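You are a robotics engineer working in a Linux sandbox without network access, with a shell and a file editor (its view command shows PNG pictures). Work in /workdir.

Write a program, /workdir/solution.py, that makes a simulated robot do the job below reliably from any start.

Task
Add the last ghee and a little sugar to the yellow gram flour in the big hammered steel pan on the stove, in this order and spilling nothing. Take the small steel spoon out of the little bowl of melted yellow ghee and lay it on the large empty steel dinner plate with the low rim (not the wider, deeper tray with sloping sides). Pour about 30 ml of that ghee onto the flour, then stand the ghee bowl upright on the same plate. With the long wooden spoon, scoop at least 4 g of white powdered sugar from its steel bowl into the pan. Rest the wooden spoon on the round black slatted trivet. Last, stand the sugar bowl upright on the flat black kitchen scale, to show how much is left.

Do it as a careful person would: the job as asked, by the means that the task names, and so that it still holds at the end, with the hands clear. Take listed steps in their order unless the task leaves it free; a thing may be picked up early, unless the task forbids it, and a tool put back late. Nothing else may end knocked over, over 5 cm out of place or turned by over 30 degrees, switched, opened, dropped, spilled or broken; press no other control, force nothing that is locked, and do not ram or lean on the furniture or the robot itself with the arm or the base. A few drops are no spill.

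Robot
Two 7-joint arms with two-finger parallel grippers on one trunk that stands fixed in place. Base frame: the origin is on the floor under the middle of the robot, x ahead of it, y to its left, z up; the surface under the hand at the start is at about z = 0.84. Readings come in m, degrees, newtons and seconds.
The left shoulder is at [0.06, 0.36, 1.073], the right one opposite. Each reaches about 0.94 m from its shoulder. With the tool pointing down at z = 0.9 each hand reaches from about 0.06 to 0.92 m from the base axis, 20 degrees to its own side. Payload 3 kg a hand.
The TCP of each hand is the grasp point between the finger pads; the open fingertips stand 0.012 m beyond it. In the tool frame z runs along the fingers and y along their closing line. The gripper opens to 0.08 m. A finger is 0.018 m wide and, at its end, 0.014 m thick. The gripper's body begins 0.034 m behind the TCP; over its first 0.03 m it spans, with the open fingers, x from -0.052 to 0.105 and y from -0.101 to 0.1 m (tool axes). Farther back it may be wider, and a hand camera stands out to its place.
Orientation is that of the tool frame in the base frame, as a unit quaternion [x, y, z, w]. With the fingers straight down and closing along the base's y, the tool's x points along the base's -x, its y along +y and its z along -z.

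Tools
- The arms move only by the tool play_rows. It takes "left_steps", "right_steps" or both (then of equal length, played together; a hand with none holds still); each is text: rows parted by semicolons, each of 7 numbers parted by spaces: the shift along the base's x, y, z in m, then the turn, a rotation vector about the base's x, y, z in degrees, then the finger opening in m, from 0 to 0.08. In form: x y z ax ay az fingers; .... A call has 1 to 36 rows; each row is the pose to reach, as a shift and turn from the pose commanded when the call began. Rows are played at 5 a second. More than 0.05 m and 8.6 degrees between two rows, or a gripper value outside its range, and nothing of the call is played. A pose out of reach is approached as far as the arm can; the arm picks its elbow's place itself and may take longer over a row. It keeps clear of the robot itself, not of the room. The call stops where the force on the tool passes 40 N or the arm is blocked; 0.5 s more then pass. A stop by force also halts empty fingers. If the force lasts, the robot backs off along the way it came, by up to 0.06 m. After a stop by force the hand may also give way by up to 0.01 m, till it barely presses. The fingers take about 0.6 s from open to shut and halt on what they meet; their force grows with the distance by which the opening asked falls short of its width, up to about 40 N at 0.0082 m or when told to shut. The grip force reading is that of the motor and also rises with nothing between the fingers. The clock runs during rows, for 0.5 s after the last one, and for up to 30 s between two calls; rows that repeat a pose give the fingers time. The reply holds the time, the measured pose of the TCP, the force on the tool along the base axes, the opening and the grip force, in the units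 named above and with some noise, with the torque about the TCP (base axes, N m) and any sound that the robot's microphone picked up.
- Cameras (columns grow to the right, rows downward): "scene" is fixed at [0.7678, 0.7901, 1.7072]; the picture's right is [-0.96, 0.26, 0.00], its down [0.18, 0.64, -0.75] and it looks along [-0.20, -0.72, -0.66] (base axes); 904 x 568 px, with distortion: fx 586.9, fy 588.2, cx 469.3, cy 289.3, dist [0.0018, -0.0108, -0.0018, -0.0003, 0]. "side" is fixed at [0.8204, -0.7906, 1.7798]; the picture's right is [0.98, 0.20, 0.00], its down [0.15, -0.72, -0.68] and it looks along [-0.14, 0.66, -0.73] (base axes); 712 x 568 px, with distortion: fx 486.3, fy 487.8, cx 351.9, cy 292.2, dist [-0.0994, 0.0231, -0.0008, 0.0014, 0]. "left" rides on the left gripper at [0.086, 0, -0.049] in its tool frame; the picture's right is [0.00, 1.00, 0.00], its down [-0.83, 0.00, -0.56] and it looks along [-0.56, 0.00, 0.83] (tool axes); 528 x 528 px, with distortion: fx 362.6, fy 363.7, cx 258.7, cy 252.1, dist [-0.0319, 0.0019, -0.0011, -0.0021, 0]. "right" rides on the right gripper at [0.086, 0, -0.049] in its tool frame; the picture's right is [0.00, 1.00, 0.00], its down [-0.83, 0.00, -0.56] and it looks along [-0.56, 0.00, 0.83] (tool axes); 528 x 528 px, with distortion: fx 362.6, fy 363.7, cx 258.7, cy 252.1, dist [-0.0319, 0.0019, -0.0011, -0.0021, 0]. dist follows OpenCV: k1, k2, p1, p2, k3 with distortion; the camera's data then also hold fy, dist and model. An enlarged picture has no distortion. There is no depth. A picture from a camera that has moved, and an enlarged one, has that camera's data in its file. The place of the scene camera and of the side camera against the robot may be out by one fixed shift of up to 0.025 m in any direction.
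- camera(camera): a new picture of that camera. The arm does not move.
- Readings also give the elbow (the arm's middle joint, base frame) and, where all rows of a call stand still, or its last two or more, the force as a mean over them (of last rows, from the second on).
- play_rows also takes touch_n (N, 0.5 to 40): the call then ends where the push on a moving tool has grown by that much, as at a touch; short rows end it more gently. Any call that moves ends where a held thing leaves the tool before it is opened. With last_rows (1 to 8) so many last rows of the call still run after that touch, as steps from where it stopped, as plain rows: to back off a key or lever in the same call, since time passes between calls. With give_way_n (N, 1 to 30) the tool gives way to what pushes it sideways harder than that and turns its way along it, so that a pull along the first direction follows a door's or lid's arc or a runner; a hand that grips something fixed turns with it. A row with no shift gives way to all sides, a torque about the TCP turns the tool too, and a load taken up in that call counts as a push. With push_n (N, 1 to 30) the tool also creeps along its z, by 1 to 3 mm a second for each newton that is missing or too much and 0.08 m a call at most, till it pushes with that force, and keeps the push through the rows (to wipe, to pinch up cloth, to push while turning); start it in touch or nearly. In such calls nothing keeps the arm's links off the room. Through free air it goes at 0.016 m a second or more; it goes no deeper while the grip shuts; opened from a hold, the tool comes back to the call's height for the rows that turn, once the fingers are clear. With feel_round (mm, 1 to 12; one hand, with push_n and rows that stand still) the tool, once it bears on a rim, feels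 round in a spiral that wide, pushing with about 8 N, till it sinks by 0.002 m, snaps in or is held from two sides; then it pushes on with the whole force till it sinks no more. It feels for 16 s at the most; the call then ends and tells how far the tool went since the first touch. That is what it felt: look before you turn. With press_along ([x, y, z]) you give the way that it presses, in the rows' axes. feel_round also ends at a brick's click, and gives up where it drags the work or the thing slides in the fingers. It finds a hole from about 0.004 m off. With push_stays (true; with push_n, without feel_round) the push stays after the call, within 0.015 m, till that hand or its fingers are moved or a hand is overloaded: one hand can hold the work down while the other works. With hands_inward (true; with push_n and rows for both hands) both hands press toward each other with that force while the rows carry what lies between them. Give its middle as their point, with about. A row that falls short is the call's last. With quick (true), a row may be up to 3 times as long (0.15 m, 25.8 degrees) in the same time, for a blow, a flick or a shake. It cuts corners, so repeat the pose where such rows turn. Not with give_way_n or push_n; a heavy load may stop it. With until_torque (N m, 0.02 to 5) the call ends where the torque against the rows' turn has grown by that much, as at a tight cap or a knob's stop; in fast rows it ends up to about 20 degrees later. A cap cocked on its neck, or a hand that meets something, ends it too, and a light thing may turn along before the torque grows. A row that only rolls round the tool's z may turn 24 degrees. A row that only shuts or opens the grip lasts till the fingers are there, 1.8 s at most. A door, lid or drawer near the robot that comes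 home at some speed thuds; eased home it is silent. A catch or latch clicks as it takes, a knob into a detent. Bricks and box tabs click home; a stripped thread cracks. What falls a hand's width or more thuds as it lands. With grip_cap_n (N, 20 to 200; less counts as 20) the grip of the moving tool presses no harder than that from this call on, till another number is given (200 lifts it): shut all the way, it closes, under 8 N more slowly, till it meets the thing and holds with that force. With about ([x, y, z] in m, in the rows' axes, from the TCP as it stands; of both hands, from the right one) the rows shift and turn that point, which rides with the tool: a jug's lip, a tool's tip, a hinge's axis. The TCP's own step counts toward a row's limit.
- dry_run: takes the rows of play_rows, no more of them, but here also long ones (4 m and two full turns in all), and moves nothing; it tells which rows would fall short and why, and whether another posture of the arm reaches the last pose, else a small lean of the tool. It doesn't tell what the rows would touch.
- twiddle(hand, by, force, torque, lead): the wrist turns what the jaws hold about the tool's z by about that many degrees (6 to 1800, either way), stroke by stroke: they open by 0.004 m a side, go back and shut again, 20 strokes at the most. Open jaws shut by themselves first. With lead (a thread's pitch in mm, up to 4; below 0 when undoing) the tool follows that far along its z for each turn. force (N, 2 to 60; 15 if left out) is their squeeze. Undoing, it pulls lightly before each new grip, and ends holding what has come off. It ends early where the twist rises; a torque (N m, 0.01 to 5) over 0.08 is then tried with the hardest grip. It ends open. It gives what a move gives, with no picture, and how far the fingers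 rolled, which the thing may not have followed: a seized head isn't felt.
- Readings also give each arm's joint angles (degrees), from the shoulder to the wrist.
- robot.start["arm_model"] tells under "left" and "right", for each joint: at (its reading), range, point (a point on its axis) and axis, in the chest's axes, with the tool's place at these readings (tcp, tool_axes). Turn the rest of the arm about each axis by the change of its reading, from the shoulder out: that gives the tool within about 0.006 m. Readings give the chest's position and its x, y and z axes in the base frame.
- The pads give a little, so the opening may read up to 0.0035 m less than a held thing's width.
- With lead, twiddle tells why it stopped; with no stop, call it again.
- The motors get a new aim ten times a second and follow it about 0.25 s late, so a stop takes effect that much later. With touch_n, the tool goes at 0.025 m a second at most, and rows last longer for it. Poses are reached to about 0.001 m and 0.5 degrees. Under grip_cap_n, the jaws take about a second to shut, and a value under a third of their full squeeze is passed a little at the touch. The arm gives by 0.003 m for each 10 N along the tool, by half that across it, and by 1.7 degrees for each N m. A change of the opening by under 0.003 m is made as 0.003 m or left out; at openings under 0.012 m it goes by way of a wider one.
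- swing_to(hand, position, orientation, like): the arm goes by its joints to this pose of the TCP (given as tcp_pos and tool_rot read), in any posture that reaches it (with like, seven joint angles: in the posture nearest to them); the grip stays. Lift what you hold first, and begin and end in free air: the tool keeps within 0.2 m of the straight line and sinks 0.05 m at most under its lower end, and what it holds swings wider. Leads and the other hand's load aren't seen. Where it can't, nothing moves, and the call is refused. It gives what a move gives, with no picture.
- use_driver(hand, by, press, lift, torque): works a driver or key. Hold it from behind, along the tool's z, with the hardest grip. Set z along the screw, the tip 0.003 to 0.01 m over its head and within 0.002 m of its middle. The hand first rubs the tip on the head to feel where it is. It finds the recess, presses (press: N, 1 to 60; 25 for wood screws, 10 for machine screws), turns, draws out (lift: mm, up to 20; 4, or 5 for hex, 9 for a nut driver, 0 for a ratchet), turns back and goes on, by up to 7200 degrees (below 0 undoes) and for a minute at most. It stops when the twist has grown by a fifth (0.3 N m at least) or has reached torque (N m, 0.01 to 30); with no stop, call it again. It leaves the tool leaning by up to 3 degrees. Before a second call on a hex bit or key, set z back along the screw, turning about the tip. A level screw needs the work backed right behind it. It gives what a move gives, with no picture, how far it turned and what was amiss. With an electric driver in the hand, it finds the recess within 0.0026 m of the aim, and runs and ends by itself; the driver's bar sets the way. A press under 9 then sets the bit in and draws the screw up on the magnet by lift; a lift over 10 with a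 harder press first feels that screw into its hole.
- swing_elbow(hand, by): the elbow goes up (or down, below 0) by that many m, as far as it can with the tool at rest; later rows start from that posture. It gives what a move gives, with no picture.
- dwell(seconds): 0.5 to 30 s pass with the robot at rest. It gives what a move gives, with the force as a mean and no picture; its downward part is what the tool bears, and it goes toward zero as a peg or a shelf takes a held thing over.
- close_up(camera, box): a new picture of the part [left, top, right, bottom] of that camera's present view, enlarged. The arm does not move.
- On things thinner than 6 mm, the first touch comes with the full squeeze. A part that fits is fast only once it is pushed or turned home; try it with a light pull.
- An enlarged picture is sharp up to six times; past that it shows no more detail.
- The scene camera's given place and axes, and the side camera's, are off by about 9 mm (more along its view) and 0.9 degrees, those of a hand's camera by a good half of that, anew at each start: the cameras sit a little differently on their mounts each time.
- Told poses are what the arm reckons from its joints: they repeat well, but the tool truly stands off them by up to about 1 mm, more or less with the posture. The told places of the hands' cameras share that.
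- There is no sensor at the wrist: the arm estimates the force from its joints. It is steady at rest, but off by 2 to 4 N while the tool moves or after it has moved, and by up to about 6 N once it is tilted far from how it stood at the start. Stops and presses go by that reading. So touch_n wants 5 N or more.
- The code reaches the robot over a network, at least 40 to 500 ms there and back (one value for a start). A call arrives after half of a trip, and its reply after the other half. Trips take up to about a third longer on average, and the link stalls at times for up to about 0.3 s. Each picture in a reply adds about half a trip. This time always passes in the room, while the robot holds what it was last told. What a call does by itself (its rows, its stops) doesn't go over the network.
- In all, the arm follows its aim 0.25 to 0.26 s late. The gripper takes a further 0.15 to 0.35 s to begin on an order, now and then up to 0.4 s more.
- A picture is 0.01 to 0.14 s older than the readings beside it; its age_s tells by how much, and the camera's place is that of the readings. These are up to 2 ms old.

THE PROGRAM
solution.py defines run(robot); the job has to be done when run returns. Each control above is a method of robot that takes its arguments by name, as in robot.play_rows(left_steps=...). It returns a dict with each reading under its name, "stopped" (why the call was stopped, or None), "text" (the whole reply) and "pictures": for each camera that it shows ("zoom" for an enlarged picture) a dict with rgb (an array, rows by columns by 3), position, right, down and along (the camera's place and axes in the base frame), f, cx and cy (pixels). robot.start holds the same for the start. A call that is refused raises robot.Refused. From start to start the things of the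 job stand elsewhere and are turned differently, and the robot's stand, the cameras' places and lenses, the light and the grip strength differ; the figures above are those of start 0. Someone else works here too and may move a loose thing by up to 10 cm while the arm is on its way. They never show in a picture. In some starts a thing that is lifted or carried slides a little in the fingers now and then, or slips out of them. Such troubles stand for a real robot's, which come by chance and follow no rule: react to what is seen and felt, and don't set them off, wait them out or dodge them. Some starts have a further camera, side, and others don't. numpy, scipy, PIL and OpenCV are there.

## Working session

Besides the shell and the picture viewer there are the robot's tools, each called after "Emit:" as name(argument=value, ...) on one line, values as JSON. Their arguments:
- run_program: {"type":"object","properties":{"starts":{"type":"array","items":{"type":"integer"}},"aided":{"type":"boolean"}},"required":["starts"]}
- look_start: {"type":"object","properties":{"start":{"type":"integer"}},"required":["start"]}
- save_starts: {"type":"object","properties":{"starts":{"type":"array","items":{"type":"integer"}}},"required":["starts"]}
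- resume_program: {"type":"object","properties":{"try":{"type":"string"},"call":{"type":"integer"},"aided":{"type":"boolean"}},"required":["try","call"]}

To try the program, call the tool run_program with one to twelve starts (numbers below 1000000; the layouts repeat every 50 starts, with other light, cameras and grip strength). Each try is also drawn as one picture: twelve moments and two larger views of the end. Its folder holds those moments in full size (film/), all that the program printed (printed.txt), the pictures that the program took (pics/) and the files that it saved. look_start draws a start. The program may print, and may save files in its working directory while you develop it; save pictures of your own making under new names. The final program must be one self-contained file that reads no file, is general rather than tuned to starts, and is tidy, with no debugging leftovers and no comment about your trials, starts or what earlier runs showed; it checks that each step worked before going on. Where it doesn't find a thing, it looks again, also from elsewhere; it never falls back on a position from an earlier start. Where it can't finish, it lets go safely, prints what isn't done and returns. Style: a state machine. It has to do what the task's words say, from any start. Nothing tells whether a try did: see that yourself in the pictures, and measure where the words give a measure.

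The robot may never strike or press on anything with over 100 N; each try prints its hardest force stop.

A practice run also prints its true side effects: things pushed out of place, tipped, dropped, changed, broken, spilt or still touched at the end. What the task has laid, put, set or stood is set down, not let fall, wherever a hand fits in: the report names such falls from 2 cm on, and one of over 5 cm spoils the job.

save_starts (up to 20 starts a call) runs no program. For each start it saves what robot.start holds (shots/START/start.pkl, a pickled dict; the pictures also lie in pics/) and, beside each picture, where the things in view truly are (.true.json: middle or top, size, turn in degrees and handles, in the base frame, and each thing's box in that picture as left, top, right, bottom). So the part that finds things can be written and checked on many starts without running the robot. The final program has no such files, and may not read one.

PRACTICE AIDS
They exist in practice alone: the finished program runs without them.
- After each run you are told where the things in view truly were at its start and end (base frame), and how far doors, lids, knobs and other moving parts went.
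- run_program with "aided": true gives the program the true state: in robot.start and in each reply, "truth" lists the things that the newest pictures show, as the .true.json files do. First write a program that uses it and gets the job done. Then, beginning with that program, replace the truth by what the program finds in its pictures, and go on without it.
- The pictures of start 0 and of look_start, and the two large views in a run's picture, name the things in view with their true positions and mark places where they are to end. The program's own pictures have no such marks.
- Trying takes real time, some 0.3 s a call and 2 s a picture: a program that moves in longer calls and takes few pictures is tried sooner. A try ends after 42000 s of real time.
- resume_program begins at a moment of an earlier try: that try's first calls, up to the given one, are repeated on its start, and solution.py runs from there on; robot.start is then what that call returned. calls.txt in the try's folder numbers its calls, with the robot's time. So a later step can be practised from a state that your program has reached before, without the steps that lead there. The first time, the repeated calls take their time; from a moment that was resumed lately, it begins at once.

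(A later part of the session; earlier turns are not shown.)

```bash
cd /workdir; cat p2.py
```

```text
# -------------------------------------------------------------------------------------- vision

class View:
    """One picture with its camera. mount is the correction of the camera's seat on the hand."""

    def __init__(self, picture, mount):
        self.rgb = np.asarray(picture["rgb"], np.float32)
        self.grey = np.log(self.rgb.mean(axis=2) + 20)
        u, _, vt = np.linalg.svd(np.column_stack([picture[k] for k in ("right", "down", "along")]))
        self.told = Pose(picture["position"], u @ vt)
        self.K = np.array([[picture["f"], 0, picture["cx"]],
                           [0, picture.get("fy", picture["f"]), picture["cy"]], [0, 0, 1.0]])
        self.dist = np.array(picture.get("dist", np.zeros(5)), float)
        self.free = np.zeros_like(self.grey)
        self.free[2:-2, 2:-2] = 1
        self.seat(mount)

    def seat(self, mount):
        self.pose = self.told @ Pose(mount[:3], Rotation.from_rotvec(mount[3:]).as_matrix())

    def hide(self, parts):
        """Leaves out what these convex sets of points cover."""
        for points in parts:
            cv2.fillConvexPoly(self.free, cv2.convexHull(self.pixels(points).astype(np.int32)), 0)
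        return self

    def pixels(self, points):
        q = (np.asarray(points) - self.pose.p) @ self.pose.R
        depth = np.maximum(q[..., 2], 1e-3)
        x, y = np.clip(q[..., 0] / depth, -3, 3), np.clip(q[..., 1] / depth, -3, 3)
        r = np.minimum(x * x + y * y, 2.0)
        k1, k2, p1, p2, k3 = self.dist
        gain = 1 + r * (k1 + r * (k2 + r * k3))
        u = x * gain + 2 * p1 * x * y + p2 * (r + 2 * x * x)
        v = y * gain + p1 * (r + 2 * y * y) + 2 * p2 * x * y
        return np.stack([u * self.K[0, 0] + self.K[0, 2], v * self.K[1, 1] + self.K[1, 2]], -1)

    def rays(self, pixels):
        flat = cv2.undistortPoints(np.asarray(pixels, float).reshape(-1, 1, 2), self.K, self.dist)
        return np.column_stack([flat.reshape(-1, 2), np.ones(len(flat))]) @ self.pose.R.T

    def on_plane(self, pixels, z):
        rays = self.rays(pixels)
        return self.pose.p + rays * ((z - self.pose.p[2]) / rays[:, 2])[:, None]

    def sample(self, points, *layers):
        """The values of the given picture layers at these points of the room."""
        where = self.pixels(points).astype(np.float32)
        grid = where if where.ndim == 3 else where[None]
        values = [cv2.remap(layer, grid, None, cv2.INTER_LINEAR) for layer in layers]
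        return values if where.ndim == 3 else [v[0] for v in values]

    def colours(self, points):
        rgb, free = self.sample(points, self.rgb, self.free)
        return rgb[free > 0.99]


def plan_grid(centre, half, z, step):
    """A level square of points; rows run along x and columns along y."""
    ticks = np.arange(-round(half / step), round(half / step) + 1) * step
    x, y = np.meshgrid(centre[0] + ticks, centre[1] + ticks, indexing="ij")
    return np.stack([x, y, np.full_like(x, z)], -1)


def blur(image, sigma):
    return cv2.GaussianBlur(image, (0, 0), sigma)


def edge_field(grey, sigma, faint=0.012):
    """Edge directions as cosine and sine of the doubled angle; every clear edge weighs the same."""
    smooth = blur(grey, 0.8)
    across = cv2.Sobel(smooth, cv2.CV_32F, 1, 0) / 8
    down = cv2.Sobel(smooth, cv2.CV_32F, 0, 1) / 8
    power = blur(across ** 2 + down ** 2, 2.5 * sigma) + faint ** 2
    return blur(across ** 2 - down ** 2, sigma) / power, blur(2 * across * down, sigma) / power


def counter_matches(first, second, step=0.0013, patch=13, search=15):
    """Pairs of pixels that show the same patch of the counter, and how sharply each is located."""
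    middle = [v.on_plane([v.K[:2, 2]], COUNTER)[0] for v in (first, second)]
    grid = plan_grid(np.mean(middle, axis=0), 0.36, COUNTER, step)
    plans, clear = [], []
    for view in (first, second):
        grey, free = view.sample(grid, view.grey, view.free)
        plans.append(blur(grey, 1.0) - blur(grey, 6))
        clear.append(cv2.erode((free > 0.99).astype(np.uint8), np.ones((2 * patch + 17,) * 2)))
    reach, found = patch + search, []
    for i in range(reach, len(grid) - reach, 17):
        for j in range(reach, len(grid) - reach, 17):
            if not (clear[0][i, j] and clear[1][i, j]):
                continue
            fit = cv2.matchTemplate(plans[1][i - reach:i + reach + 1, j - reach:j + reach + 1],
                                    plans[0][i - patch:i + patch + 1, j - patch:j + patch + 1],
                                    cv2.TM_CCOEFF_NORMED)
            a, b = np.unravel_index(fit.argmax(), fit.shape)
            if fit[a, b] < 0.6 or not (0 < a < 2 * search and 0 < b < 2 * search):
                continue
            m = fit[a - 1:a + 2, b - 1:b + 2].astype(float)
            twist = (m[2, 0] + m[0, 2] - m[0, 0] - m[2, 2]) / 4
            curve = np.array([[2 * m[1, 1] - m[0, 1] - m[2, 1], twist],
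                              [twist, 2 * m[1, 1] - m[1, 0] - m[1, 2]]])
            if np.linalg.eigvalsh(curve)[0] < 0.004:
                continue
            peak = np.linalg.solve(curve, [(m[2, 1] - m[0, 1]) / 2, (m[1, 2] - m[1, 0]) / 2])
            moved = grid[i, j] + step * vec(a - search + peak[0], b - search + peak[1], 0)
            found.append((first.pixels(grid[i, j]), second.pixels(moved),
                          np.linalg.cholesky(curve / np.trace(curve)).T))
    return [np.array(part) for part in zip(*found)]


def calibrate(views):
    """The seat of a hand camera under which all its pictures agree about the counter's grain."""
    likely = vec(0.003, 0.003, 0.005, 0.007, 0.007, 0.007)
    pairs = [(a, b, *counter_matches(a, b)) for a, b in combinations(views, 2)]
    pairs = [pair for pair in pairs if len(pair) > 2]

    def misfit(mount, tolerance):
        for view in views:
            view.seat(mount)
        parts = [mount / likely]
        for a, b, in_a, in_b, weight in pairs:
            gap = (a.on_plane(in_a, COUNTER) - b.on_plane(in_b, COUNTER))[:, :2]
            gap = np.einsum("nij,nj->ni", weight, gap) / tolerance
            parts.append((gap / (1 + norm(gap)[:, None] ** 2) ** 0.5).ravel())
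        return np.concatenate(parts)

    mount = np.zeros(6)
    for tolerance in (0.006, 0.003, 0.0015, 0.0008):
        mount = least_squares(misfit, mount, x_scale=likely, args=(tolerance,), max_nfev=25).x
    for view in views:
        view.seat(mount)
    return mount


def search(views, shape, centre, half, z, pitch, step=0.002, count=6):
    """The poses near centre, at height z, where the outline fits best: (fit, pose) for each."""
    middle, eye = at_height(centre, z), views[0].pose.p

    def shadow(points):
        """Where points of a pitched outline at the middle appear on the level plane."""
        sight = middle + points - eye
        return eye + sight * ((z - eye[2]) / sight[:, 2:]) - middle

    reach = int(1.3 * norm(shape.outline.points).max() / step) + 2
    grid = plan_grid(centre, half + reach * step, z, step)
    total = np.zeros((3, *grid.shape[:2]), np.float32)
    for view in views[:1] if abs(pitch) > 10 else views:
        grey, free = view.sample(grid, view.grey, view.free)
        free = cv2.erode((free > 0.99).astype(np.float32), np.ones((5, 5)))
        total += np.array([*edge_field(grey, 1.0), np.ones_like(grey)]) * free
    cos, sin = total[:2] / np.maximum(total[2], 1)
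    best, best_yaw = -1, 0
    for yaw in shape.yaws:
        axes = attitude(yaw, pitch).T
        cells = np.round(shadow(shape.outline.points @ axes) / step).astype(int) + reach
        cells = cells.clip(0, 2 * reach)
        tx, ty, _ = (shape.outline.tangents @ axes).T
        fit = 0
        for field, weight in ((cos, tx * tx - ty * ty), (sin, -2 * tx * ty)):
            kernel = np.zeros((2 * reach + 1,) * 2, np.float32)
            np.add.at(kernel, (cells[:, 0], cells[:, 1]), weight / len(cells))
            fit = fit + cv2.filter2D(field, -1, kernel)[reach:-reach, reach:-reach]
        best, best_yaw = np.maximum(best, fit), np.where(fit > best, yaw, best_yaw)
    peaks = np.argwhere(best == cv2.dilate(best, np.ones((15, 15))))
    peaks = sorted(peaks, key=lambda c: -best[c[0], c[1]])[:count]
    return [(best[i, j], Pose(grid[i + reach, j + reach], attitude(best_yaw[i, j], pitch)))
            for i, j in peaks]


def outline_fit(views, fields, outline, poses):
    """How well an outline lies on the pictures' edges at each pose; about 1 for a perfect fit."""
    points = np.array([pose(outline.points) for pose in poses])
    ahead = np.array([pose(outline.points + 0.0005 * outline.tangents) for pose in poses])
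    total = seen = 0
    for view, field in zip(views, fields):
        u, v = np.moveaxis(view.pixels(ahead) - view.pixels(points), -1, 0)
        cos, sin, free = view.sample(points, *field, view.free)
        total += (free * (cos * (v * v - u * u) - sin * 2 * u * v) / (u * u + v * v + 1e-9)).sum(1)
        seen += free.sum(1)
    return total / np.maximum(seen, 0.5 * len(outline.points) * len(views))


def refine(views, outline, pose_of, steps, likely, sigmas, starts=None):
    """Adjusts the offsets that pose_of turns into a pose until the outline fits: (fit, pose).

    It begins at the best of starts, or at no offset; likely holds the offsets' usual sizes.
    """
    steps = np.array(steps, float)
    trials = np.zeros((1, len(steps))) if starts is None else np.array(starts, float)
    for sigma in sigmas:
        fields = [edge_field(view.grey, sigma) for view in views]

        def badness(offsets):
            fit = outline_fit(views, fields, outline, [pose_of(one) for one in offsets])
            return 0.05 * norm(offsets / likely) ** 2 - fit

        start = trials[badness(trials).argmin()] / steps
        simplex = start + np.vstack([np.zeros(len(steps)), np.eye(len(steps))])
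        trials = steps * minimize(lambda x: badness(x[None] * steps)[0], start, method="Nelder-Mead",
                                  options={"initial_simplex": simplex, "xatol": 0.05,
                                           "fatol": 1e-3, "maxfev": 600}).x[None]
    pose = pose_of(trials[0])
    return outline_fit(views, fields, outline, [pose])[0], pose


def refine_resting(views, name, rough):
    """The exact pose of a thing at rest. Only a spoon's height and pitch are open."""
    free = 5 if "spoon" in name else 3 if len(SHAPES[name].yaws) > 1 else 2

    def pose_of(offsets):
        x, y, yaw, z, pitch = np.pad(offsets, (0, 5 - free))
        return Pose(rough.p + (x, y, z), attitude(rough.yaw + yaw, rough.pitch + pitch))

    return refine(views, SHAPES[name].outline, pose_of, vec(0.002, 0.002, 1.5, 0.003, 2)[:free],
                  vec(0.03, 0.03, 20, 0.012, 8)[:free], (2.5, 1.2))


def fit_in_hand(view, outline, tool, hold, shifts, turns, sigmas):
    """The pose in the tool frame of a thing that may have moved there from hold: (fit, pose).

    shifts (m) and turns (degrees) tell how far it is likely to go along and about the tool's axes.
    """
    likely, steps = vec(*shifts, *turns), vec(0.001, 0.001, 0.001, 1, 1, 1)
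    free = likely > 0

    def pose_of(offsets):
        move = np.zeros(6)
        move[free] = offsets
        return tool @ Pose(move[:3], Rotation.from_rotvec(move[3:], degrees=True).as_matrix()) @ hold

    ticks = [1.5 * step * np.arange(-(size // step), size // step + 1) if size > 3 * step else [0]
             for size, step in zip(likely[free], steps[free])]
    fit, pose = refine([view], outline, pose_of, steps[free], likely[free], sigmas,
                       list(product(*ticks)))
    return fit, tool.inverse() @ pose


def still_there(view, name, pose):
    """Whether a close view shows the thing where it is thought to be."""
    shifts = np.linspace(-0.003, 0.003, 5)
    fit, _ = refine([view], SHAPES[name].outline, lambda v: pose.shifted(v), [0.001] * 3,
                    vec(0.003, 0.003, 0.003), (3,), list(product(shifts, shifts, [0])))
    DEBUG.append(("still", name, fit))
    return fit > 0.3


def disc(centre, radius, z):
    points = plan_grid(centre, radius, z, radius / 14).reshape(-1, 3)
    return points[norm(points - at_height(centre, z)) < radius]


def is_yellow(rgb):
    r, g, b = np.moveaxis(rgb, -1, 0)
    return (b < 0.68 * g) & (g > 0.72 * r) & (g > 40)


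def is_orange(rgb):
    r, g, b = np.moveaxis(rgb, -1, 0)
    return (r > 1.15 * g) & (r > 1.35 * b) & (r > 55)


def is_white(rgb):
    return (rgb.min(axis=-1) > 0.72 * rgb.max(axis=-1)) & (rgb.mean(axis=-1) > 95)


def is_dark(rgb):
    return rgb.mean(axis=-1) < 110


def share(views, points, test):
    """The share of these points that pass a colour test, in the view where it is largest."""
    colours = [view.colours(points) for view in views]
    return max([test(c).mean() for c in colours if len(c) > 0.4 * len(points)], default=0.0)


def looks_right(name, views, pose):
    """Whether the colours inside a fitted outline are those of the named thing."""
    p = pose.p
    if name == "ghee bowl":
        return share(views, disc(p, 0.034, p[2] - 0.037), is_yellow) > 0.2
    if name == "sugar bowl":
        return share(views, disc(p, 0.045, p[2] - 0.025), is_white) > 0.5
    if name == "pan":
        return share(views, disc(p, 0.08, p[2] - 0.02), is_yellow) > 0.35
    if name == "plate":
        return share(views, disc(p, 0.095, p[2] - 0.024), lambda rgb: rgb.mean(axis=-1) > 70) > 0.4
    if name == "trivet":
        return share(views, disc(p, 0.08, p[2]), is_dark) > 0.5
    if name == "scale":
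        display = pose(plan_grid((-0.087, -0.021), 0.008, 0, 0.002).reshape(-1, 3))
        return share(views, display, lambda rgb: rgb[:, 1] > 90) > 0.5
    handle = pose(np.outer(np.linspace(0.1, 0.9, 40), SHAPES[name].outline.points[0]))
    return (share(views, handle, is_orange) > 0.5) == (name == "wooden spoon")


def find(name, views, centre, half, floors=(COUNTER,)):
    """The pose of a thing that rests near centre on a floor of one of these heights, or None."""
    shape, found = SHAPES[name], []
    for floor, (height, pitch) in product(floors, shape.rests):
        rough = [pose for fit, pose in search(views, shape, centre, half, floor + height, pitch)
                 if fit > 0.2 and looks_right(name, views, pose)]
        found += [refine_resting(views, name, pose) for pose in rough[:2]]
    fit, pose = max(found, key=lambda pair: pair[0], default=(0, None))
    DEBUG.append((name, *sorted((round(f, 2) for f, _ in found), reverse=True)))
    return pose if fit > (0.9 if "spoon" in name else 0.4) else None


def bright_spots(views, centre, half):
    """Points around centre where something much brighter than the counter lies in every view."""
    grid = plan_grid(centre, half, COUNTER + 0.012, 0.004)
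    darkest = np.full(grid.shape[:2], np.inf)
    for view in views:
        grey, free = view.sample(grid, blur(view.grey, 1), view.free)
        darkest = np.where(free > 0.99, np.minimum(darkest, grey), darkest)
    seen = np.isfinite(darkest)
    return grid[seen & (darkest > np.median(darkest[seen]) + 0.75)]


def ghee_volume(views, bowl):
    """Millilitres in the bowl, from the height up to which its inner wall looks yellow."""
    depth, angle = np.meshgrid(np.arange(0.02, 0.0455, 0.0001), np.radians(np.arange(0, 360, 2)))
    radius = np.interp(depth, GHEE_DEPTH, GHEE_RADIUS)
    wall = np.stack([radius * np.cos(angle), radius * np.sin(angle), -depth], -1)
    heights, votes = [], []
    for view in views:
        sight = bowl.inverse()(view.pose.p) - wall
        through_rim = norm((wall + sight * (depth / sight[..., 2])[..., None])[..., :2]) < 0.049
        rgb, free = view.sample(bowl(wall), view.rgb + 8, view.free)
        seen = through_rim & (free > 0.99)
        heights.append(bowl(wall[seen])[:, 2])
        votes.append(np.where(rgb[seen][:, 2] < 0.58 * rgb[seen][:, 1], 1, -1))
    heights, votes = np.concatenate(heights), np.concatenate(votes)
    order = np.argsort(heights)
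    level = heights[order][np.cumsum(votes[order]).argmax()]
    return np.interp((bowl.p[2] - level) / bowl.R[2, 2], GHEE_DEPTH, GHEE_VOLUME)


def sugar_cover(view, spoon):
    """The share of the wooden spoon's head that is covered with sugar."""
    head = WOODEN_HEAD + disc((0, 0), 1.0, 0) * (0.044, 0.026, 0)
    return share([view], spoon(head), lambda rgb: rgb[:, 2] > 0.8 * rgb[:, 0])
DEBUG=[]
```

```bash
cd /workdir; cat p3.py
```

```text
# -------------------------------------------------------------------------------------- motion

class Setback(Exception):
    """A step didn't work out; it may be tried again."""


class Room:
    """What stands on the counter, as columns of points to keep away from."""

    def __init__(self, places, clutter, without):
        tops = [pose(SHAPES[name].outline.points[::3]) for name, pose in places.items()
                if name not in without]
        if "pan" in places:
            tops.append(STOVE + at_height(places["pan"].p, 0))
        tops = np.vstack([SHOULDERS, clutter, *tops])
        columns = np.vstack([tops - drop * Z for drop in np.arange(0, 0.45, 0.008)])
        self.tree = cKDTree(columns[columns[:, 2] >= COUNTER])

    def clearance(self, points):
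        return min(self.tree.query(points, distance_upper_bound=0.04)[0].min(), 0.04)


def crowding(clearance):
    """A cost that reaches 1 at a clearance of a centimetre."""
    return (max(0.0, 0.03 - clearance) / 0.02) ** 4


def camera_pose(target, distance, yaw, lean):
    """The tool pose whose camera looks at target, heading along yaw, this far from straight down."""
    axes = attitude(yaw, CAMERA_TILT - lean) @ DOWN
    return Pose(target - distance * attitude(yaw, -lean) @ -Z - axes @ CAMERA_AT, axes)


class Arm:
    """One arm: the pose it was last sent to (aim), its camera, and the thing it holds (load)."""

    BRISK, STEADY, GENTLE = (0.045, 7.5), (0.022, 5.0), (0.012, 3.0)  # m and degrees a row

    def __init__(self, robot, name):
        self.robot, self.name, self.side = robot, name, 1 if name == "left" else -1
        self.shoulder = robot.start["chest position"] + vec(0.06, 0.36 * self.side, 0)
        self.reply = robot.start
        self.aim, self.opening = self.pose, 0.08
        self.mount = np.zeros(6)
        self.load = None
        self.hold = None  # the load's pose in the tool frame

    @property
    def pose(self):
        return Pose(self.reply[f"{self.name}_tcp_pos"],
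                    Rotation.from_quat(self.reply[f"{self.name}_tool_rot"]).as_matrix())

    @property
    def gap(self):
        return self.reply[f"{self.name}_finger_gap"]

    def tool_for(self, load_pose):
        return load_pose @ self.hold.inverse()

    def hand(self, tool, opening=None):
        """The convex parts of the hand at this pose."""
        opening = round(self.gap if opening is None else opening, 3)
        return [tool(part) for part in hand_parts(opening)]

    def load_body(self, tool):
        return [(tool @ self.hold)(SHAPES[self.load].body)] if self.load else []

    def solid(self, tool, opening=None):
        return np.vstack(self.hand(tool, opening) + self.load_body(tool))

    def roll(self, tool):
        """The yaw of the tool when the wrist is in the middle of its range, and the turn from it."""
        *_, z, w = Rotation.from_matrix(tool.R @ DOWN).as_quat()
        middle = bearing(tool.p - self.shoulder) - 45 * self.side
        return middle, wrap(2 * np.degrees(np.arctan2(z, w)) - middle)

    def strain(self, tool):
        """A cost that passes 1 where the arm is stretched, folded or twisted near its limit."""
        along = tool.R[:, 2]
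        flange = tool.p - 0.21 * along - self.shoulder
        reach = norm(flange - 0.088 * unit(flange - (flange @ along) * along))
        excess = vec((reach - 0.66) / 0.04, (0.34 - reach) / 0.08, (abs(self.roll(tool)[1]) - 105) / 40)
        return (np.maximum(excess, 0) ** 4).sum()

    def between(self, start, end, shares):
        """Poses on the way from start to end, turning the way that the wrist allows."""
        twist = sum(self.roll(end)) - sum(self.roll(start))
        untwisted = Pose(end.p, turn(Z, -twist) @ end.R)
        poses = [start.toward(untwisted, share) for share in shares]
        return [Pose(pose.p, turn(Z, twist * share) @ pose.R) for pose, share in zip(poses, shares)]

    def rows_needed(self, start, end, pace):
        poses = self.between(start, end, np.linspace(0, 1, 5))
        angle = sum(norm(a.turn_to(b)) for a, b in zip(poses, poses[1:]))
        return max(norm(end.p - start.p) / pace[0], angle / pace[1])

    def play(self, poses, **options):
        """Plays up to 36 tool poses, five a second, and tells whether the last one was reached."""
        rows = "; ".join(" ".join(f"{value:.5f}" for value in
                                  (*(pose.p - self.aim.p), *self.aim.turn_to(pose), self.opening))
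                         for pose in poses)
        self.reply = self.robot.play_rows(**{f"{self.name}_steps": rows}, **options)
        reached = (not self.reply["stopped"] and norm(self.pose.p - poses[-1].p) < 0.003
                   and norm(self.pose.turn_to(poses[-1])) < 1.5)
        self.aim = poses[-1] if reached else self.pose
        self.check_load()
        return reached

    def check_load(self):
        if self.load and self.gap < 0.0012:
            lost, self.load = self.load, None
            raise Setback(f"the {lost} slipped out of the fingers")

    def follow(self, poses):
        """Goes along these poses, and makes up once for an end that is a little off."""
        for part in np.array_split(poses, -(-len(poses) // 36)):
            if self.play(part):
                continue
            near = self.rows_needed(self.aim, part[-1], self.STEADY) < 1
            if self.reply["stopped"] or not near or not self.play([part[-1]] * 2):
                raise Setback(f"the {self.name} arm was held up: {self.reply['stopped']}")

    def move(self, goal, pace=None):
        """Goes straight to goal, starting and stopping softly."""
        pace = pace or (self.STEADY if self.load else self.BRISK)
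        rows = np.pi / 2 * self.rows_needed(self.aim, goal, pace)
        if rows > 0.03:
            legs = int(rows / 35) + 1
            shares = (1 - np.cos(np.linspace(0, np.pi, int(rows / legs) + 2)[1:])) / 2
            for end in self.between(self.aim, goal, np.arange(1, legs + 1) / legs):
                self.follow(self.between(self.aim, end, shares))

    def sweep(self, stations, pace):
        """Goes through these poses without stopping."""
        poses = []
        for start, end in zip([self.aim, *stations], stations):
            rows = int(self.rows_needed(start, end, pace)) + 1
            poses += self.between(start, end, np.arange(1, rows + 1) / rows)
        self.follow(poses)

    def feel(self, goal, step=0.0012):
        """Creeps toward goal until something is touched; returns the distance that is left."""
        rows = min(int(self.rows_needed(self.aim, goal, (step, 2))) + 1, 36)
        self.play(self.between(self.aim, goal, np.arange(1, rows + 1) / rows), touch_n=6)
        return norm(goal.p - self.aim.p)

    def set_fingers(self, opening):
        self.opening = opening
        self.play([self.aim] * 3)

    def raise_elbow(self):
        self.reply = self.robot.swing_elbow(hand=self.name, by=0.3)

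    def wait(self, seconds):
        self.reply = self.robot.dwell(seconds=seconds)
        self.check_load()

    def picture(self):
        return View(self.robot.camera(camera=self.name)["pictures"][self.name], self.mount)

    def look(self):
        """A picture without what the fingers and their load cover."""
        return self.picture().hide(self.hand(self.aim)[:4] + self.load_body(self.aim))
```

```bash
cd /workdir; sed -n 1,260p p4.py
```

```text
# ------------------------------------------------------------------------------------- the job

GHEE_WANTED = 30.0  # ml
SUGAR_WANTED = 7.0  # g, with a margin over the 4 g that are asked for
SUPPORT = {"small spoon": "plate", "ghee bowl": "plate", "wooden spoon": "trivet",
           "sugar bowl": "scale"}
FLOOR = {"plate": COUNTER + 0.003, "trivet": COUNTER + 0.018, "scale": COUNTER + 0.018}
OPENING = {"small spoon": 0.032, "ghee bowl": 0.03, "wooden spoon": 0.038, "sugar bowl": 0.03}
WIDTH = {"small spoon": 0.012, "ghee bowl": 0.003, "wooden spoon": 0.021, "sugar bowl": 0.003}

# First views of the left hand (mirrored for the right): x and y looked at, distance, yaw, lean.
OVERVIEW = [(0.47, 0.29, 0.55, 0, 3), (0.5, 0.17, 0.48, -65, 12), (0.55, 0.31, 0.48, 35, 15)]
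# The wooden spoon's tip on its way through the sugar: past the bowl's middle, height, pitch.
SCOOP = [(-0.02, 0.955, 40), (-0.016, 0.885, 40), (0.004, 0.857, 40), (0.034, 0.853, 35),
         (0.047, 0.857, 27), (0.051, 0.869, 21), (0.049, 0.897, 8), (0.044, 0.925, 0)]


def grips(name, thing):
    """Ways to take a thing: its pose, the tool's pose in its frame, and a cost."""
    if "bowl" in name:
        y, z, slope = (0.0495, -0.012, -13) if name == "ghee bowl" else (-0.0675, -0.011, 5)
        on_rim = Pose((0, y, z), attitude(180, 0, -slope) @ DOWN)
        return [(Pose(thing.p, attitude(yaw)), on_rim, 0.0) for yaw in range(0, 360, 10)]
    x, z, lean = (-0.048, 0.003, 0) if name == "small spoon" else (-0.133, 0.0, 20)
    return [(thing, Pose((x + dx, 0, z), turn(Y, less - lean) @ DOWN), abs(dx) * 30 + less / 30)
            for dx in (0, -0.004, 0.006) for less in (0, 5, 10) if less <= lean]


def lying(name, point, floor, yaw):
    """The pose of a thing that lies flat on a floor of this height."""
    height, pitch = SHAPES[name].rests[0]
    return Pose(at_height(point, floor + height), attitude(yaw, pitch))


def middle_of(support, pose):
    return pose(0.02 * X) if support == "scale" else pose.p


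def rests_on(name, thing, support):
    """Whether a thing at this pose is on its support at that one."""
    allowed = {"plate": 0.07, "trivet": 0.07, "scale": 0.025}[SUPPORT[name]]
    flat = lying(name, middle_of(SUPPORT[name], support), FLOOR[SUPPORT[name]], 0)
    return norm(thing.p - flat.p) < allowed and abs(thing.p[2] - flat.p[2]) < 0.01


class Job:
    """The state machine. Each state does a piece of the job, checks it and names the next state."""

    def __init__(self, robot):
        self.robot = robot
        self.left, self.right = Arm(robot, "left"), Arm(robot, "right")
        self.places = {}  # where each thing was last seen
        self.clutter = np.zeros((0, 3))  # points on other things that lie about
        self.views = []  # the latest pictures
        self.ghee_at_first = self.ghee_now = None
        self.sugar_added = 0.0
        self.steps = {self.lay_small_spoon: "lay the small spoon on the plate",
                      self.pour_ghee: "pour the ghee onto the flour",
                      self.stand_ghee_bowl: "stand the ghee bowl on the plate",
                      self.scoop_sugar: "scoop sugar into the pan",
                      self.rest_wooden_spoon: "rest the wooden spoon on the trivet",
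                      self.weigh_sugar_bowl: "stand the sugar bowl on the scale"}
        self.done = set()

    def run(self):
        state, visits = self.survey, Counter()
        while state and visits[state] < 6:
            visits[state] += 1
            try:
                state = state()
            except (Setback, self.robot.Refused) as trouble:
                print(f"{state.__name__}: {trouble}")
                self.back_off()
        self.finish()

    def after(self, step):
        self.done.add(step)
        return next((state for state in self.steps if state not in self.done), self.inspect)

    # ---- moving about

    def cost(self, arm, room, tool, opening=None):
        return arm.strain(tool) + crowding(room.clearance(arm.solid(tool, opening)))

    def room(self, *without):
        return Room(self.places, self.clutter, (self.left.load, self.right.load, *without))

    def travel(self, arm, goal, pace=None):
        """Up, across at the lowest height that is clear, and down to goal."""
        room = self.room()
        for height in np.arange(COUNTER + 0.16, COUNTER + 0.4, 0.03):
            start, end = (pose.raised_to(max(pose.p[2], height)) for pose in (arm.aim, goal))
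            way = arm.between(start, end, np.linspace(0, 1, 16)[1:-1])
            if all(room.clearance(arm.solid(pose)) > 0.02 for pose in way):
                break
        for pose in (start, end, goal):
            arm.move(pose, pace)

    def park(self, arm):
        aside = Pose(arm.shoulder + (0.36, 0.22 * arm.side, 0.12), DOWN)
        if arm.load:
            level = lying(arm.load, aside.p, 0, (arm.aim @ arm.hold).yaw)
            aside = Pose(aside.p, arm.tool_for(level).R)
        if norm(arm.aim.p - aside.p) > 0.01:
            self.travel(arm, aside)
            arm.raise_elbow()

    def make_way_for(self, arm):
        self.park(self.right if arm is self.left else self.left)

    def back_off(self):
        """After a setback: hands that are low go up, and empty ones open a little first."""
        for arm in (self.left, self.right):
            try:
                if not arm.load and arm.opening < 0.03:
                    arm.set_fingers(0.03)
                if arm.solid(arm.aim)[:, 2].min() < COUNTER + 0.09:
                    arm.move(arm.aim.shifted(0.08 * Z), arm.STEADY)
            except (Setback, self.robot.Refused) as trouble:
                print(f"backing off: {trouble}")

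    # ---- looking

    def look_at(self, arm, target, distance, lean, yaws):
        """A picture of target with an empty hand, from the first of the yaws that suits the arm."""
        room, arm.opening = self.room(), 0.08
        tools = [camera_pose(target, distance, yaw, lean) for yaw in yaws]
        costs = [self.cost(arm, room, tool, 0.08) + 0.02 * rank for rank, tool in enumerate(tools)]
        self.travel(arm, tools[np.argmin(costs)])
        if arm.gap < 0.07:
            arm.set_fingers(0.08)
        return arm.look()

    def look_past_load(self, arm, target, distance, yaw):
        """A picture of target in the part of the view that the load, kept level, leaves free."""
        aside = -0.33 * np.sign(arm.hold.p[1]) if "bowl" in arm.load else 0
        seen_at = CAMERA_AT + distance * turn(Y, -CAMERA_TILT) @ unit(vec(0.25, aside, 1))
        room, tools = self.room(), {}
        for swing in range(-90, 91, 15):
            axes = arm.tool_for(lying(arm.load, target, 0, yaw + swing)).R
            tool = Pose(target - axes @ seen_at, axes)
            tools[tool] = self.cost(arm, room, tool) + abs(swing) / 200
        self.travel(arm, min(tools, key=tools.get))
        if "bowl" in arm.load:
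            return self.update_own_hold(arm)[0].hide(arm.load_body(arm.aim))
        return arm.look()

    def floors(self, name):
        return [COUNTER, FLOOR[SUPPORT[name]]] if name in SUPPORT else [COUNTER]

    def locate(self, arm, name):
        """Finds a thing in two pictures: where it was last seen, or else from farther off."""
        self.make_way_for(arm)
        near = 0.36 if name in ("wooden spoon", "plate", "trivet", "scale") else 0.27
        for distance, half, swing in ((near, 0.12, 0), (0.42, 0.25, 60), (0.5, 0.45, -60)):
            thing = self.places[name]
            target = at_height(thing.p, COUNTER + 0.03)
            outward = bearing(target - arm.shoulder)
            across = wrap(2 * (thing.yaw + 90 - outward)) / 2 if "spoon" in name else -30 * arm.side
            yaws = outward + across + swing + vec(0, 20, -20, 40, -40, 180, 60, -60, 90, -90)
            self.views = [self.look_at(arm, target, distance, lean, yaws) for lean in (6, 32)]
            found = find(name, self.views, target, half, self.floors(name))
            if found:
                self.places[name] = found
                return found if norm(found.p - thing.p) < 0.06 else self.locate(arm, name)
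        self.places[name] = self.hunt(name)
        return self.locate(arm, name)

    def hunt(self, name):
        """Looks for a thing all over the counter, with whichever hand is empty."""
        for y, x in product((0.3, 0, -0.3), (0.45, 0.7)):
            arm = min(self.left, self.right, key=lambda arm: (bool(arm.load), -y * arm.side))
            self.make_way_for(arm)
            target = vec(x, y, COUNTER)
            yaws = bearing(target - arm.shoulder) + vec(0, 30, -30)
            views = [self.look_at(arm, target, 0.46, lean, yaws) for lean in (20, 40)]
            found = find(name, views, target, 0.35, self.floors(name))
            if found:
                return found
        raise Setback(f"the {name} is not to be seen")

    def update_hold(self, arm, view):
        """Finds the load in a picture, and takes note if it has slid in the fingers."""
        expected = arm.aim @ arm.hold
        fit, seen = fit_in_hand(view, arm.load, arm.aim, expected)
        DEBUG.append(("hold", arm.load, fit, (expected.inverse() @ seen).p * 1000, (expected.inverse() @ seen).pitch))
        if fit < 0.3:
            raise Setback(f"the {arm.load} is not seen in the hand")
        tilt = (expected.inverse() @ seen).tilt
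        if "spoon" in arm.load or tilt > 3 or norm(seen.p - expected.p) > 0.004:
            arm.hold = arm.aim.inverse() @ seen
        return seen

    def update_own_hold(self, arm):
        view = arm.picture()
        seen = self.update_hold(arm, view)
        return view.hide(arm.hand(arm.aim)[:4]), seen

    # ---- taking and setting down

    def take(self, arm, name):
        """Takes the thing, unless the hand has it already."""
        if arm.load != name:
            self.grasp(arm, name, self.locate(arm, name))

    def grasp(self, arm, name, seen):
        room, opening = self.room(name), OPENING[name]
        thing, grip, _ = min(grips(name, seen),
                             key=lambda way: self.cost(arm, room, way[0] @ way[1], opening) + way[2])
        tool = thing @ grip
        lowest = arm.solid(tool, opening)[:, 2].min()
        tool = tool.shifted(max(0.0, self.floor_under(tool.p) + 0.001 - lowest) * Z)
        arm.opening = opening
        self.travel(arm, tool @ Pose(-0.05 * Z))
        if not still_there(arm.look(), name, seen):
            raise Setback(f"the {name} is no longer where it was seen")
        if arm.feel(tool, 0.003) > 0.004 and arm.feel(tool) > 0.004:
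            raise Setback(f"the fingers met something on their way to the {name}")
        arm.set_fingers(0.0)
        if not 0.45 * WIDTH[name] < arm.gap < WIDTH[name] + 0.006:
            raise Setback(f"the fingers missed the {name}")
        arm.load, arm.hold = name, arm.aim.inverse() @ thing
        arm.picture()
        arm.move(arm.aim.shifted(0.03 * Z), arm.GENTLE)
        arm.wait(2 if name == "small spoon" else 0.5)
        arm.picture()

    def floor_under(self, point):
        for support, radius in (("plate", 0.11), ("trivet", 0.1), ("scale", 0.1)):
            if norm((point - self.places[support].p)[:2]) < radius:
                return FLOOR[support]
        return COUNTER

    def best_spot(self, arm, spots, room):
        """Of the pairs of a pose for the load and its cost, the one that suits the arm best."""
        opening = WIDTH[arm.load] + 0.014
        spots = sorted((cost + arm.strain(arm.tool_for(spot)), rank, spot)
                       for rank, (spot, cost) in enumerate(spots))
        least, best = np.inf, None
        for cost, _, spot in spots:
            if cost < least:
                cost += crowding(room.clearance(arm.solid(arm.tool_for(spot), opening)))
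                least, best = (cost, spot) if cost < least else (least, best)
        return best

    def place(self, arm, spots):
        """Carries the load to its support, looks at that again, sets the load down and checks it."""
        name, support = arm.load, SUPPORT[arm.load]
        self.make_way_for(arm)

        def choose():
            return self.best_spot(arm, spots(), self.room(None if support == "plate" else support))

        yaw = choose().yaw
        for distance, half, swing in ((0.36, 0.13, 0), (0.45, 0.3, 50), (0.45, 0.3, -50)):
            view = self.look_past_load(arm, self.places[support].p, distance, yaw + swing)
            found = find(support, [view], self.places[support].p, half)
            if found:
```

```bash
cd /workdir; sed -n 260,520p p4.py; cat pdev.py build.sh lg.py v.py slip.py
```

```text
            if found:
                self.places[support] = found
                break
        else:
            raise Setback(f"the {support} is not to be seen")
        self.set_down(arm, choose())
        if not self.is_in_place(arm, name):
            raise Setback(f"the {name} is not on the {support}")

    def set_down(self, arm, spot):
        """Lowers the load until it touches, lets go and draws back."""
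        name, tool = arm.load, arm.tool_for(spot)
        if name == "wooden spoon":  # comes in low, under what may overhang the stove's edge
            self.travel(arm, tool.shifted(vec(-0.05, 0, 0.06)))
            arm.move(tool.shifted(0.03 * Z))
        else:
            self.travel(arm, tool.shifted(0.03 * Z))
        self.places[name] = spot
        left = arm.feel(tool.shifted(-0.012 * Z))
        if left > 0.016:
            left = arm.feel(tool.shifted(-0.012 * Z))
        DEBUG.append(("down", name, left))
        if left > 0.028:
            raise Setback(f"the {name} touched something too early")
        if not arm.reply["stopped"] and "bowl" in name:
            raise Setback(f"nothing bears the {name}")
        arm.load = None
        arm.set_fingers(WIDTH[name] + (0.022 if "bowl" in name else 0.012))
        arm.move(arm.aim @ Pose(-0.04 * Z), arm.STEADY)

    def is_in_place(self, arm, name):
        thing, support = self.locate(arm, name), SUPPORT[name]
        self.places[support] = (find(support, self.views, self.places[support].p, 0.12)
                                or self.locate(arm, support))
        return rests_on(name, thing, self.places[support])

    def counter_spots(self, name):
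        """Places on the bare counter between the plate and the stove."""
        plate, pan = self.places["plate"].p, self.places["pan"].p
        for x, y, yaw in product(np.arange(plate[0] + 0.12, pan[0] - 0.24, 0.02),
                                 np.arange(plate[1], pan[1] + 0.04, 0.02), range(0, 360, 30)):
            if self.floor_under(vec(x, y, 0)) == COUNTER:
                yield lying(name, (x, y), COUNTER, yaw), 0.3 * norm(vec(x, y, 0) - at_height(plate, 0))

    def ghee_bowl_spot(self):
        """On the plate, away from the wooden spoon's handle and toward the robot."""
        plate = at_height(self.places["plate"].p, 0)
        handle = at_height(self.places["wooden spoon"](-0.168 * X), 0)
        return plate + 0.042 * unit(unit(plate - handle) - 0.9 * X)

    def plate_spots(self, name):
        plate, kept = self.places["plate"].p, self.ghee_bowl_spot()
        for radius, angle, yaw in product((0.02, 0.035, 0.045, 0.055), range(0, 360, 15),
                                          range(0, 360, 15)):
            spot = lying(name, plate + radius * heading(angle), FLOOR["plate"], yaw)
            body = spot(SHAPES[name].body)
            if name == "ghee bowl":
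                yield spot, 8 * norm(at_height(spot.p, 0) - kept)
            elif norm((body - plate)[:, :2]).max() < 0.097:
                yield spot, crowding(norm((body - kept)[:, :2]).min() - 0.05)

    def trivet_spots(self):
        """With the spoon's weight over the trivet, across its slats, the hand toward the robot."""
        trivet = self.places["trivet"]
        for yaw, back, aside in product(range(0, 360, 5), (0.02, 0.035, 0.05), (0, -0.015, 0.015, -0.03, 0.03)):
            point = trivet.p + turn(Z, yaw) @ vec(-back, aside, 0)
            along_slats = max(0.0, abs(heading(yaw) @ trivet.R[:, 0]) - 0.9)
            cost = 12 * norm(vec(back - 0.02, aside)) + 6 * along_slats + 0.5 * (1 - heading(yaw)[0])
            yield lying("wooden spoon", point, FLOOR["trivet"], yaw), cost

    # ---- the states

    def survey(self):
        """Calibrates both hand cameras over the counter and finds the things of the job."""
        views = []
        for arm in (self.left, self.right):
            own = [arm.look()] if arm.aim.p[2] > COUNTER + 0.4 else []
            self.make_way_for(arm)
            for x, y, distance, yaw, lean in OVERVIEW:
                target = vec(x, y * arm.side, COUNTER)
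                own.append(self.look_at(arm, target, distance, lean, [yaw * arm.side]))
            arm.mount = calibrate(own)
            views += own
            if arm is self.left:
                stove = self.look_at(arm, vec(0.88, 0.13, COUNTER + 0.18), 0.45, 48, [-10])
                self.places["pan"] = find("pan", [stove], (0.9, 0.1), 0.4) or self.hunt("pan")
        for name in ("plate", "ghee bowl", "sugar bowl", "trivet", "scale", "wooden spoon"):
            self.places[name] = find(name, views, (0.5, 0), 0.65) or self.hunt(name)
        bowl = self.places["ghee bowl"]
        self.places["small spoon"] = find("small spoon", own, bowl.p, 0.06) or bowl
        plate, pan = self.places["plate"].p, self.places["pan"].p
        bright = bright_spots(own, self.places["trivet"].p, 0.3)
        self.clutter = bright[(bright[:, 0] > plate[0]) & (bright[:, 0] < pan[0] - 0.2)
                              & (bright[:, 1] < plate[1] - 0.2)] + 0.01 * Z
        return self.lay_small_spoon

    def lay_small_spoon(self):
        self.take(self.right, "small spoon")
        self.place(self.right, lambda: self.plate_spots("small spoon"))
        return self.after(self.lay_small_spoon)

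    def pour_ghee(self):
        arm = self.left
        if not arm.load:
            bowl = self.locate(arm, "ghee bowl")
            self.ghee_now = ghee_volume(self.views, bowl)
            self.ghee_at_first = self.ghee_at_first or self.ghee_now
            self.grasp(arm, "ghee bowl", bowl)
        keep = self.ghee_at_first - GHEE_WANTED
        self.update_own_hold(arm)
        self.travel(arm, self.pouring(0))
        brim = np.interp(self.ghee_now, KEPT_VOLUME, KEPT_AT_TILT) - 6
        tilt = np.interp(keep, KEPT_VOLUME, KEPT_AT_TILT)
        arm.sweep([self.pouring(angle) for angle in np.linspace(0, brim, 8)], (0.02, 4))
        view, _ = self.update_own_hold(arm)
        pan = find("pan", [view.hide(arm.load_body(arm.aim))], self.places["pan"].p, 0.12)
        DEBUG.append(("pan", pan and pan.p - self.places["pan"].p))
        arm.sweep([self.pouring(angle) for angle in np.linspace(brim, tilt, 4)], (0.01, 1.5))
        arm.wait(3)
        arm.sweep([self.pouring(angle) for angle in np.linspace(tilt, 36, 4)], (0.02, 4))
        arm.wait(3)
        arm.sweep([self.pouring(angle) for angle in np.linspace(36, 0, 8)], (0.02, 4))
        arm.wait(1.5)
        view, bowl = self.update_own_hold(arm)
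        self.ghee_now = ghee_volume([view], bowl)
        print(f"ghee: {self.ghee_at_first:.0f} ml at first, {self.ghee_now:.0f} ml left, tilt {tilt:.1f}")
        return self.after(self.pour_ghee)

    def pouring(self, tilt):
        """The tool pose that holds the ghee bowl's lip over the flour, or short of it when upright."""
        pan = self.places["pan"].p
        outward = bearing(pan - self.left.shoulder)
        lip = pan - np.interp(tilt, (0, 35), (0.215, 0.055)) * heading(outward)
        lip[2] += np.interp(tilt, (0, 45), (0.084, 0.039))
        return self.left.tool_for(Pose(lip, attitude(outward + 47, -tilt)) @ Pose(0.053 * X))

    def stand_ghee_bowl(self):
        self.take(self.left, "ghee bowl")
        self.place(self.left, lambda: self.plate_spots("ghee bowl"))
        self.ghee_now = ghee_volume(self.views, self.places["ghee bowl"])
        print(f"poured about {self.ghee_at_first - self.ghee_now:.0f} ml of ghee, {self.ghee_now:.0f} ml left")
        return self.after(self.stand_ghee_bowl)

    def scooping(self, yaw):
        bowl = self.places["sugar bowl"].p
        return [self.right.tool_for(Pose(at_height(bowl + past * heading(yaw), z), attitude(yaw, pitch))
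                                    @ Pose(-WOODEN_TIP)) for past, z, pitch in SCOOP]

    def watch_spoon(self):
        """A picture of the wooden spoon by the other hand, and the spoon's pose in it."""
        view = self.left.look().hide(self.right.hand(self.right.aim))
        return view, self.update_hold(self.right, view)

    def scoop_sugar(self):
        arm = self.right
        self.take(arm, "wooden spoon")
        bowl = self.locate(self.left, "sugar bowl")
        room, outward = self.room("sugar bowl"), bearing(bowl.p - arm.shoulder)
        costs = {yaw: max(self.cost(arm, room, tool) for tool in self.scooping(yaw)) + abs(yaw - outward) / 200
                 for yaw in outward + np.arange(-40, 41, 5)}
        yaw = min(costs, key=costs.get)
        DEBUG.append(("scoop", yaw, costs[yaw]))
        if costs[yaw] > 1.5:
            return self.fetch_sugar_bowl
        self.look_at(self.left, at_height(bowl.p - 0.06 * heading(yaw), COUNTER + 0.12), 0.36, 48,
                     yaw - vec(105, 115, 95, 125, 85, 135))
        self.travel(arm, self.scooping(yaw)[0])
        view, _ = self.watch_spoon()
        again = find("sugar bowl", [view.hide(arm.load_body(arm.aim))], bowl.p, 0.03)
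        if not again or norm(again.p - bowl.p) > 0.006:
            raise Setback("the sugar bowl is no longer where it was seen")
        stations = self.scooping(yaw)
        arm.sweep(stations[:2], arm.GENTLE)
        arm.sweep(stations[2:], (0.006, 2.5))
        arm.wait(1)
        cover = sugar_cover(*self.watch_spoon())
        print("cover", cover)
        if cover < 0.15:
            raise Setback("the spoon came up with too little sugar")
        return self.tip_sugar

    def fetch_sugar_bowl(self):
        """Brings the sugar bowl to where the wooden spoon can reach into it."""
        self.take(self.left, "sugar bowl")
        self.update_own_hold(self.left)
        self.set_down(self.left, self.best_spot(self.left, self.counter_spots("sugar bowl"), self.room()))
        return self.scoop_sugar

    def tip_sugar(self):
        arm, pan = self.right, self.places["pan"].p
        if not arm.load:
            return self.scoop_sugar
        yaw = bearing(pan - arm.shoulder)

        def over_pan(roll):
            head = pan - 0.045 * heading(yaw) + 0.048 * Z
            return arm.tool_for(Pose(head, attitude(yaw, 0, roll)) @ Pose(-WOODEN_HEAD))

        self.look_at(self.left, pan - 0.06 * heading(yaw), 0.42, 55, yaw - vec(80, 70, 90, 60))
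        self.travel(arm, over_pan(0).shifted(0.05 * Z), arm.GENTLE)
        view, spoon = self.watch_spoon()
        arm.move(over_pan(0), arm.GENTLE)
        arm.sweep([over_pan(roll) for roll in range(-10, -91, -10)], (0.02, 4))
        arm.wait(1)
        arm.sweep([over_pan(roll) for roll in range(-80, 1, 10)], (0.03, 6))
        self.watch_spoon()
        self.sugar_added += 10
        return self.scoop_sugar if self.sugar_added < SUGAR_WANTED else self.after(self.scoop_sugar)

    def rest_wooden_spoon(self):
        self.take(self.right, "wooden spoon")
        self.place(self.right, self.trivet_spots)
        return self.after(self.rest_wooden_spoon)

    def weigh_sugar_bowl(self):
        self.take(self.left, "sugar bowl")
        self.update_own_hold(self.left)
        self.place(self.left, lambda: [
            (lying("sugar bowl", middle_of("scale", self.places["scale"]), FLOOR["scale"], yaw), 0)
            for yaw in range(0, 360, 10)])
        return self.after(self.weigh_sugar_bowl)

    def inspect(self):
        return None

    def finish(self):
        """Sets down what is still held, takes the hands away and says what isn't done."""
        for arm in (self.left, self.right):
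            try:
                if arm.load:
                    self.set_down(arm, self.best_spot(arm, self.counter_spots(arm.load), self.room()))
                self.park(arm)
            except (Setback, self.robot.Refused) as trouble:
                print(f"finishing: {trouble}")
        undone = [text for step, text in self.steps.items() if step not in self.done]
        print("Not done: " + "; ".join(undone) if undone else "All done.")


def run(robot):
    Job(robot).run()


# ---- dev wrapper
import pickle, traceback
class Spy:
    def __init__(s, r): s._r=r; s.log=[]; s.start=r.start; s.Refused=r.Refused; s.n=0; s.job=None; s.last=r.start
    def __getattr__(s, k):
        f=getattr(s._r,k)
        def g(**kw):
            r=f(**kw); s.n+=1
            st=[fr.name for fr in traceback.extract_stack() if hasattr(Job,fr.name) and fr.name!='run']
            while DEBUG: s.log.append(dict(n=s.n-1,debug=DEBUG.pop(0)))
            e=dict(n=s.n,call=k,stack=st,reply={a:b for a,b in r.items() if a!='text' or r['stopped'] or 'sound' in b or 'heard' in b},
                   arms={a.name:dict(aim=(a.aim.p,a.aim.R),load=a.load,hold=a.hold and (a.hold.p,a.hold.R),mount=a.mount,gap=a.gap) for a in (s.job.left,s.job.right)},
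                   places={n:(p.p,p.R) for n,p in s.job.places.items()},kw={a:(b if 'steps' not in a else b.count(';')+1) for a,b in kw.items()})
            s.log.append(e)
            if 'truth' in s.start and k in('play_rows','dwell') and any(a.load for a in (s.job.left,s.job.right)):
                e['truth']=s._r.camera(camera='scene')['truth']; s.n+=1
            return r
        return g
def run(robot):
    spy=Spy(robot); spy.job=job=Job(spy)
    try: job.run()
    finally:
        while DEBUG: spy.log.append(dict(n=spy.n,debug=DEBUG.pop(0)))
        pickle.dump(spy.log,open('log.pkl','wb'))
cd /workdir; cat p1.py p2.py p3.py p4.py > solution.py; [ "$1" = dev ] && cat pdev.py >> solution.py; python3 -c "import ast;ast.parse(open('solution.py').read())" && wc -l solution.py
from dev import *
def load(d):
    if not d.startswith('runs'): d=f'runs/{d}' if '_' in d else sorted(glob.glob(f'runs/{d}*'))[-1]
    return pickle.load(open(d+'/log.pkl','rb'))
def rnd(x):
    if isinstance(x,(float,np.floating)): return round(float(x),3)
    if isinstance(x,np.ndarray): return np.round(x,4).tolist()
    if isinstance(x,(tuple,list)): return [rnd(y) for y in x]
    return x
def show(d,a=0,b=9999,only=None):
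    for e in load(d):
        if not a<=e['n']<=b: continue
        if 'debug' in e: print('   D',e['n'],rnd(e['debug'])); continue
        if only=='d' and not e['reply'].get('stopped') and 'text' not in e['reply']: continue
        r=e['reply']; h='left' if 'left_steps' in e['kw'] or e['kw'].get('camera')=='left' else 'right'
        s=f"{e['n']} {e['call']} {'/'.join(e['stack'][-3:])} {list(e['kw'].items())}"
        if f'{h}_tcp_pos' in r: s+=f" t={r['clock']} p={rnd(np.array(r[h+'_tcp_pos']))} F={rnd(np.array(r[h+'_contact_force']))} gap={r[h+'_finger_gap']} j={np.round(r[h+'_joint angles']).astype(int).tolist()}"
        if r.get('stopped'): s+=' STOP '+r['stopped'][:90]
        if 'text' in r and ('sound' in r['text'] or 'heard' in r['text']): s+=' TXT '+' '.join(l for l in r['text'].split('\n') if 'sound' in l or 'heard' in l)
        print(s)
if __name__=='__main__':
    show(sys.argv[1],*map(int,sys.argv[2:4]),*sys.argv[4:5])
def P(t): return Pose(*t)
def shot(log,n,names=(),s=1,hide=False):
    """picture of call n with the outlines believed just after it"""
    es=[e for e in log if 'call' in e]; k=[i for i,e in enumerate(es) if e['n']==n][0]; e=es[k]; nx=es[min(k+1,len(es)-1)]
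    h=e['kw']['camera']; v=View(e['reply']['pictures'].get(h) or e['reply']['pictures']['zoom'],nx['arms'][h]['mount'])
    pts=[P(nx['places'][m])(SHAPES[m].outline.points[::2]) for m in nx['places'] if m in names]
    for a in nx['arms'].values():
        if a['load'] in names or (a['load'] and 'load' in names): pts.append((P(e['arms']['left' if a is nx['arms']['left'] else 'right']['aim'])@P(a['hold']))(SHAPES[a['load']].outline.points[::2]))
    im=draw(v,pts,s=s); cv2.putText(im,f"{n} {'/'.join(e['stack'][:2])}",(4,14),0,.5,(0,255,255),1)
    return im
def cams(log): return [e['n'] for e in log if e.get('call') in('camera','close_up')]
# v.py RUN cols w names n n n ...
from lg import *
log=load(sys.argv[1]); ns=[int(x) for x in sys.argv[5:]] or cams(log)
montage([shot(log,n,sys.argv[4].replace('_',' ').split(',')) for n in ns],'tmp/m.jpg',int(sys.argv[2]),int(sys.argv[3]))
from lg import *
CEN={'small spoon':(0,0,-.0045),'wooden spoon':(0,0,-.0035),'ghee bowl':(0,0,-.024),'sugar bowl':(0,0,-.031)}
def track(d,every=False):
    log=load(d); prev={}
    for e in log:
        if 'truth' not in e: continue
        for h,a in e['arms'].items():
            if not a['load']: prev.pop(h,None); continue
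            t=[t for t in e['truth'] if t['name']==TN[a['load']]]
            if not t: continue
            t=t[0]; r=e['reply']; T=Pose(r[h+'_tcp_pos'],Rotation.from_quat(r[h+'_tool_rot']).as_matrix())
            c=T.inverse()(t['centre'])*1000; B=T@P(a['hold']); err=(B(CEN[a['load']])-t['centre'])*1000
            if every or h not in prev or prev[h][0]!=a['load'] or norm(c-prev[h][1])>2.5 or norm(err-prev[h][2])>3:
                print(f" {e['n']} t={r['clock']:.0f} {'/'.join(e['stack'][:1]+e['stack'][-1:])} {a['load'][:6]} z={T.p[2]:.3f} intool={c.round().astype(int)} tilt {t['tilt']} bel {B.tilt:.0f} err={err.round().astype(int)} gap={r[h+'_finger_gap']} {r['stopped'][:70] if r['stopped'] and 'asked' not in r['stopped'] else ''}")
                prev[h]=(a['load'],c,err)
if __name__=='__main__':
    for d in sorted(glob.glob(f'runs/{sys.argv[1]}*')): print(d); track(d)
```

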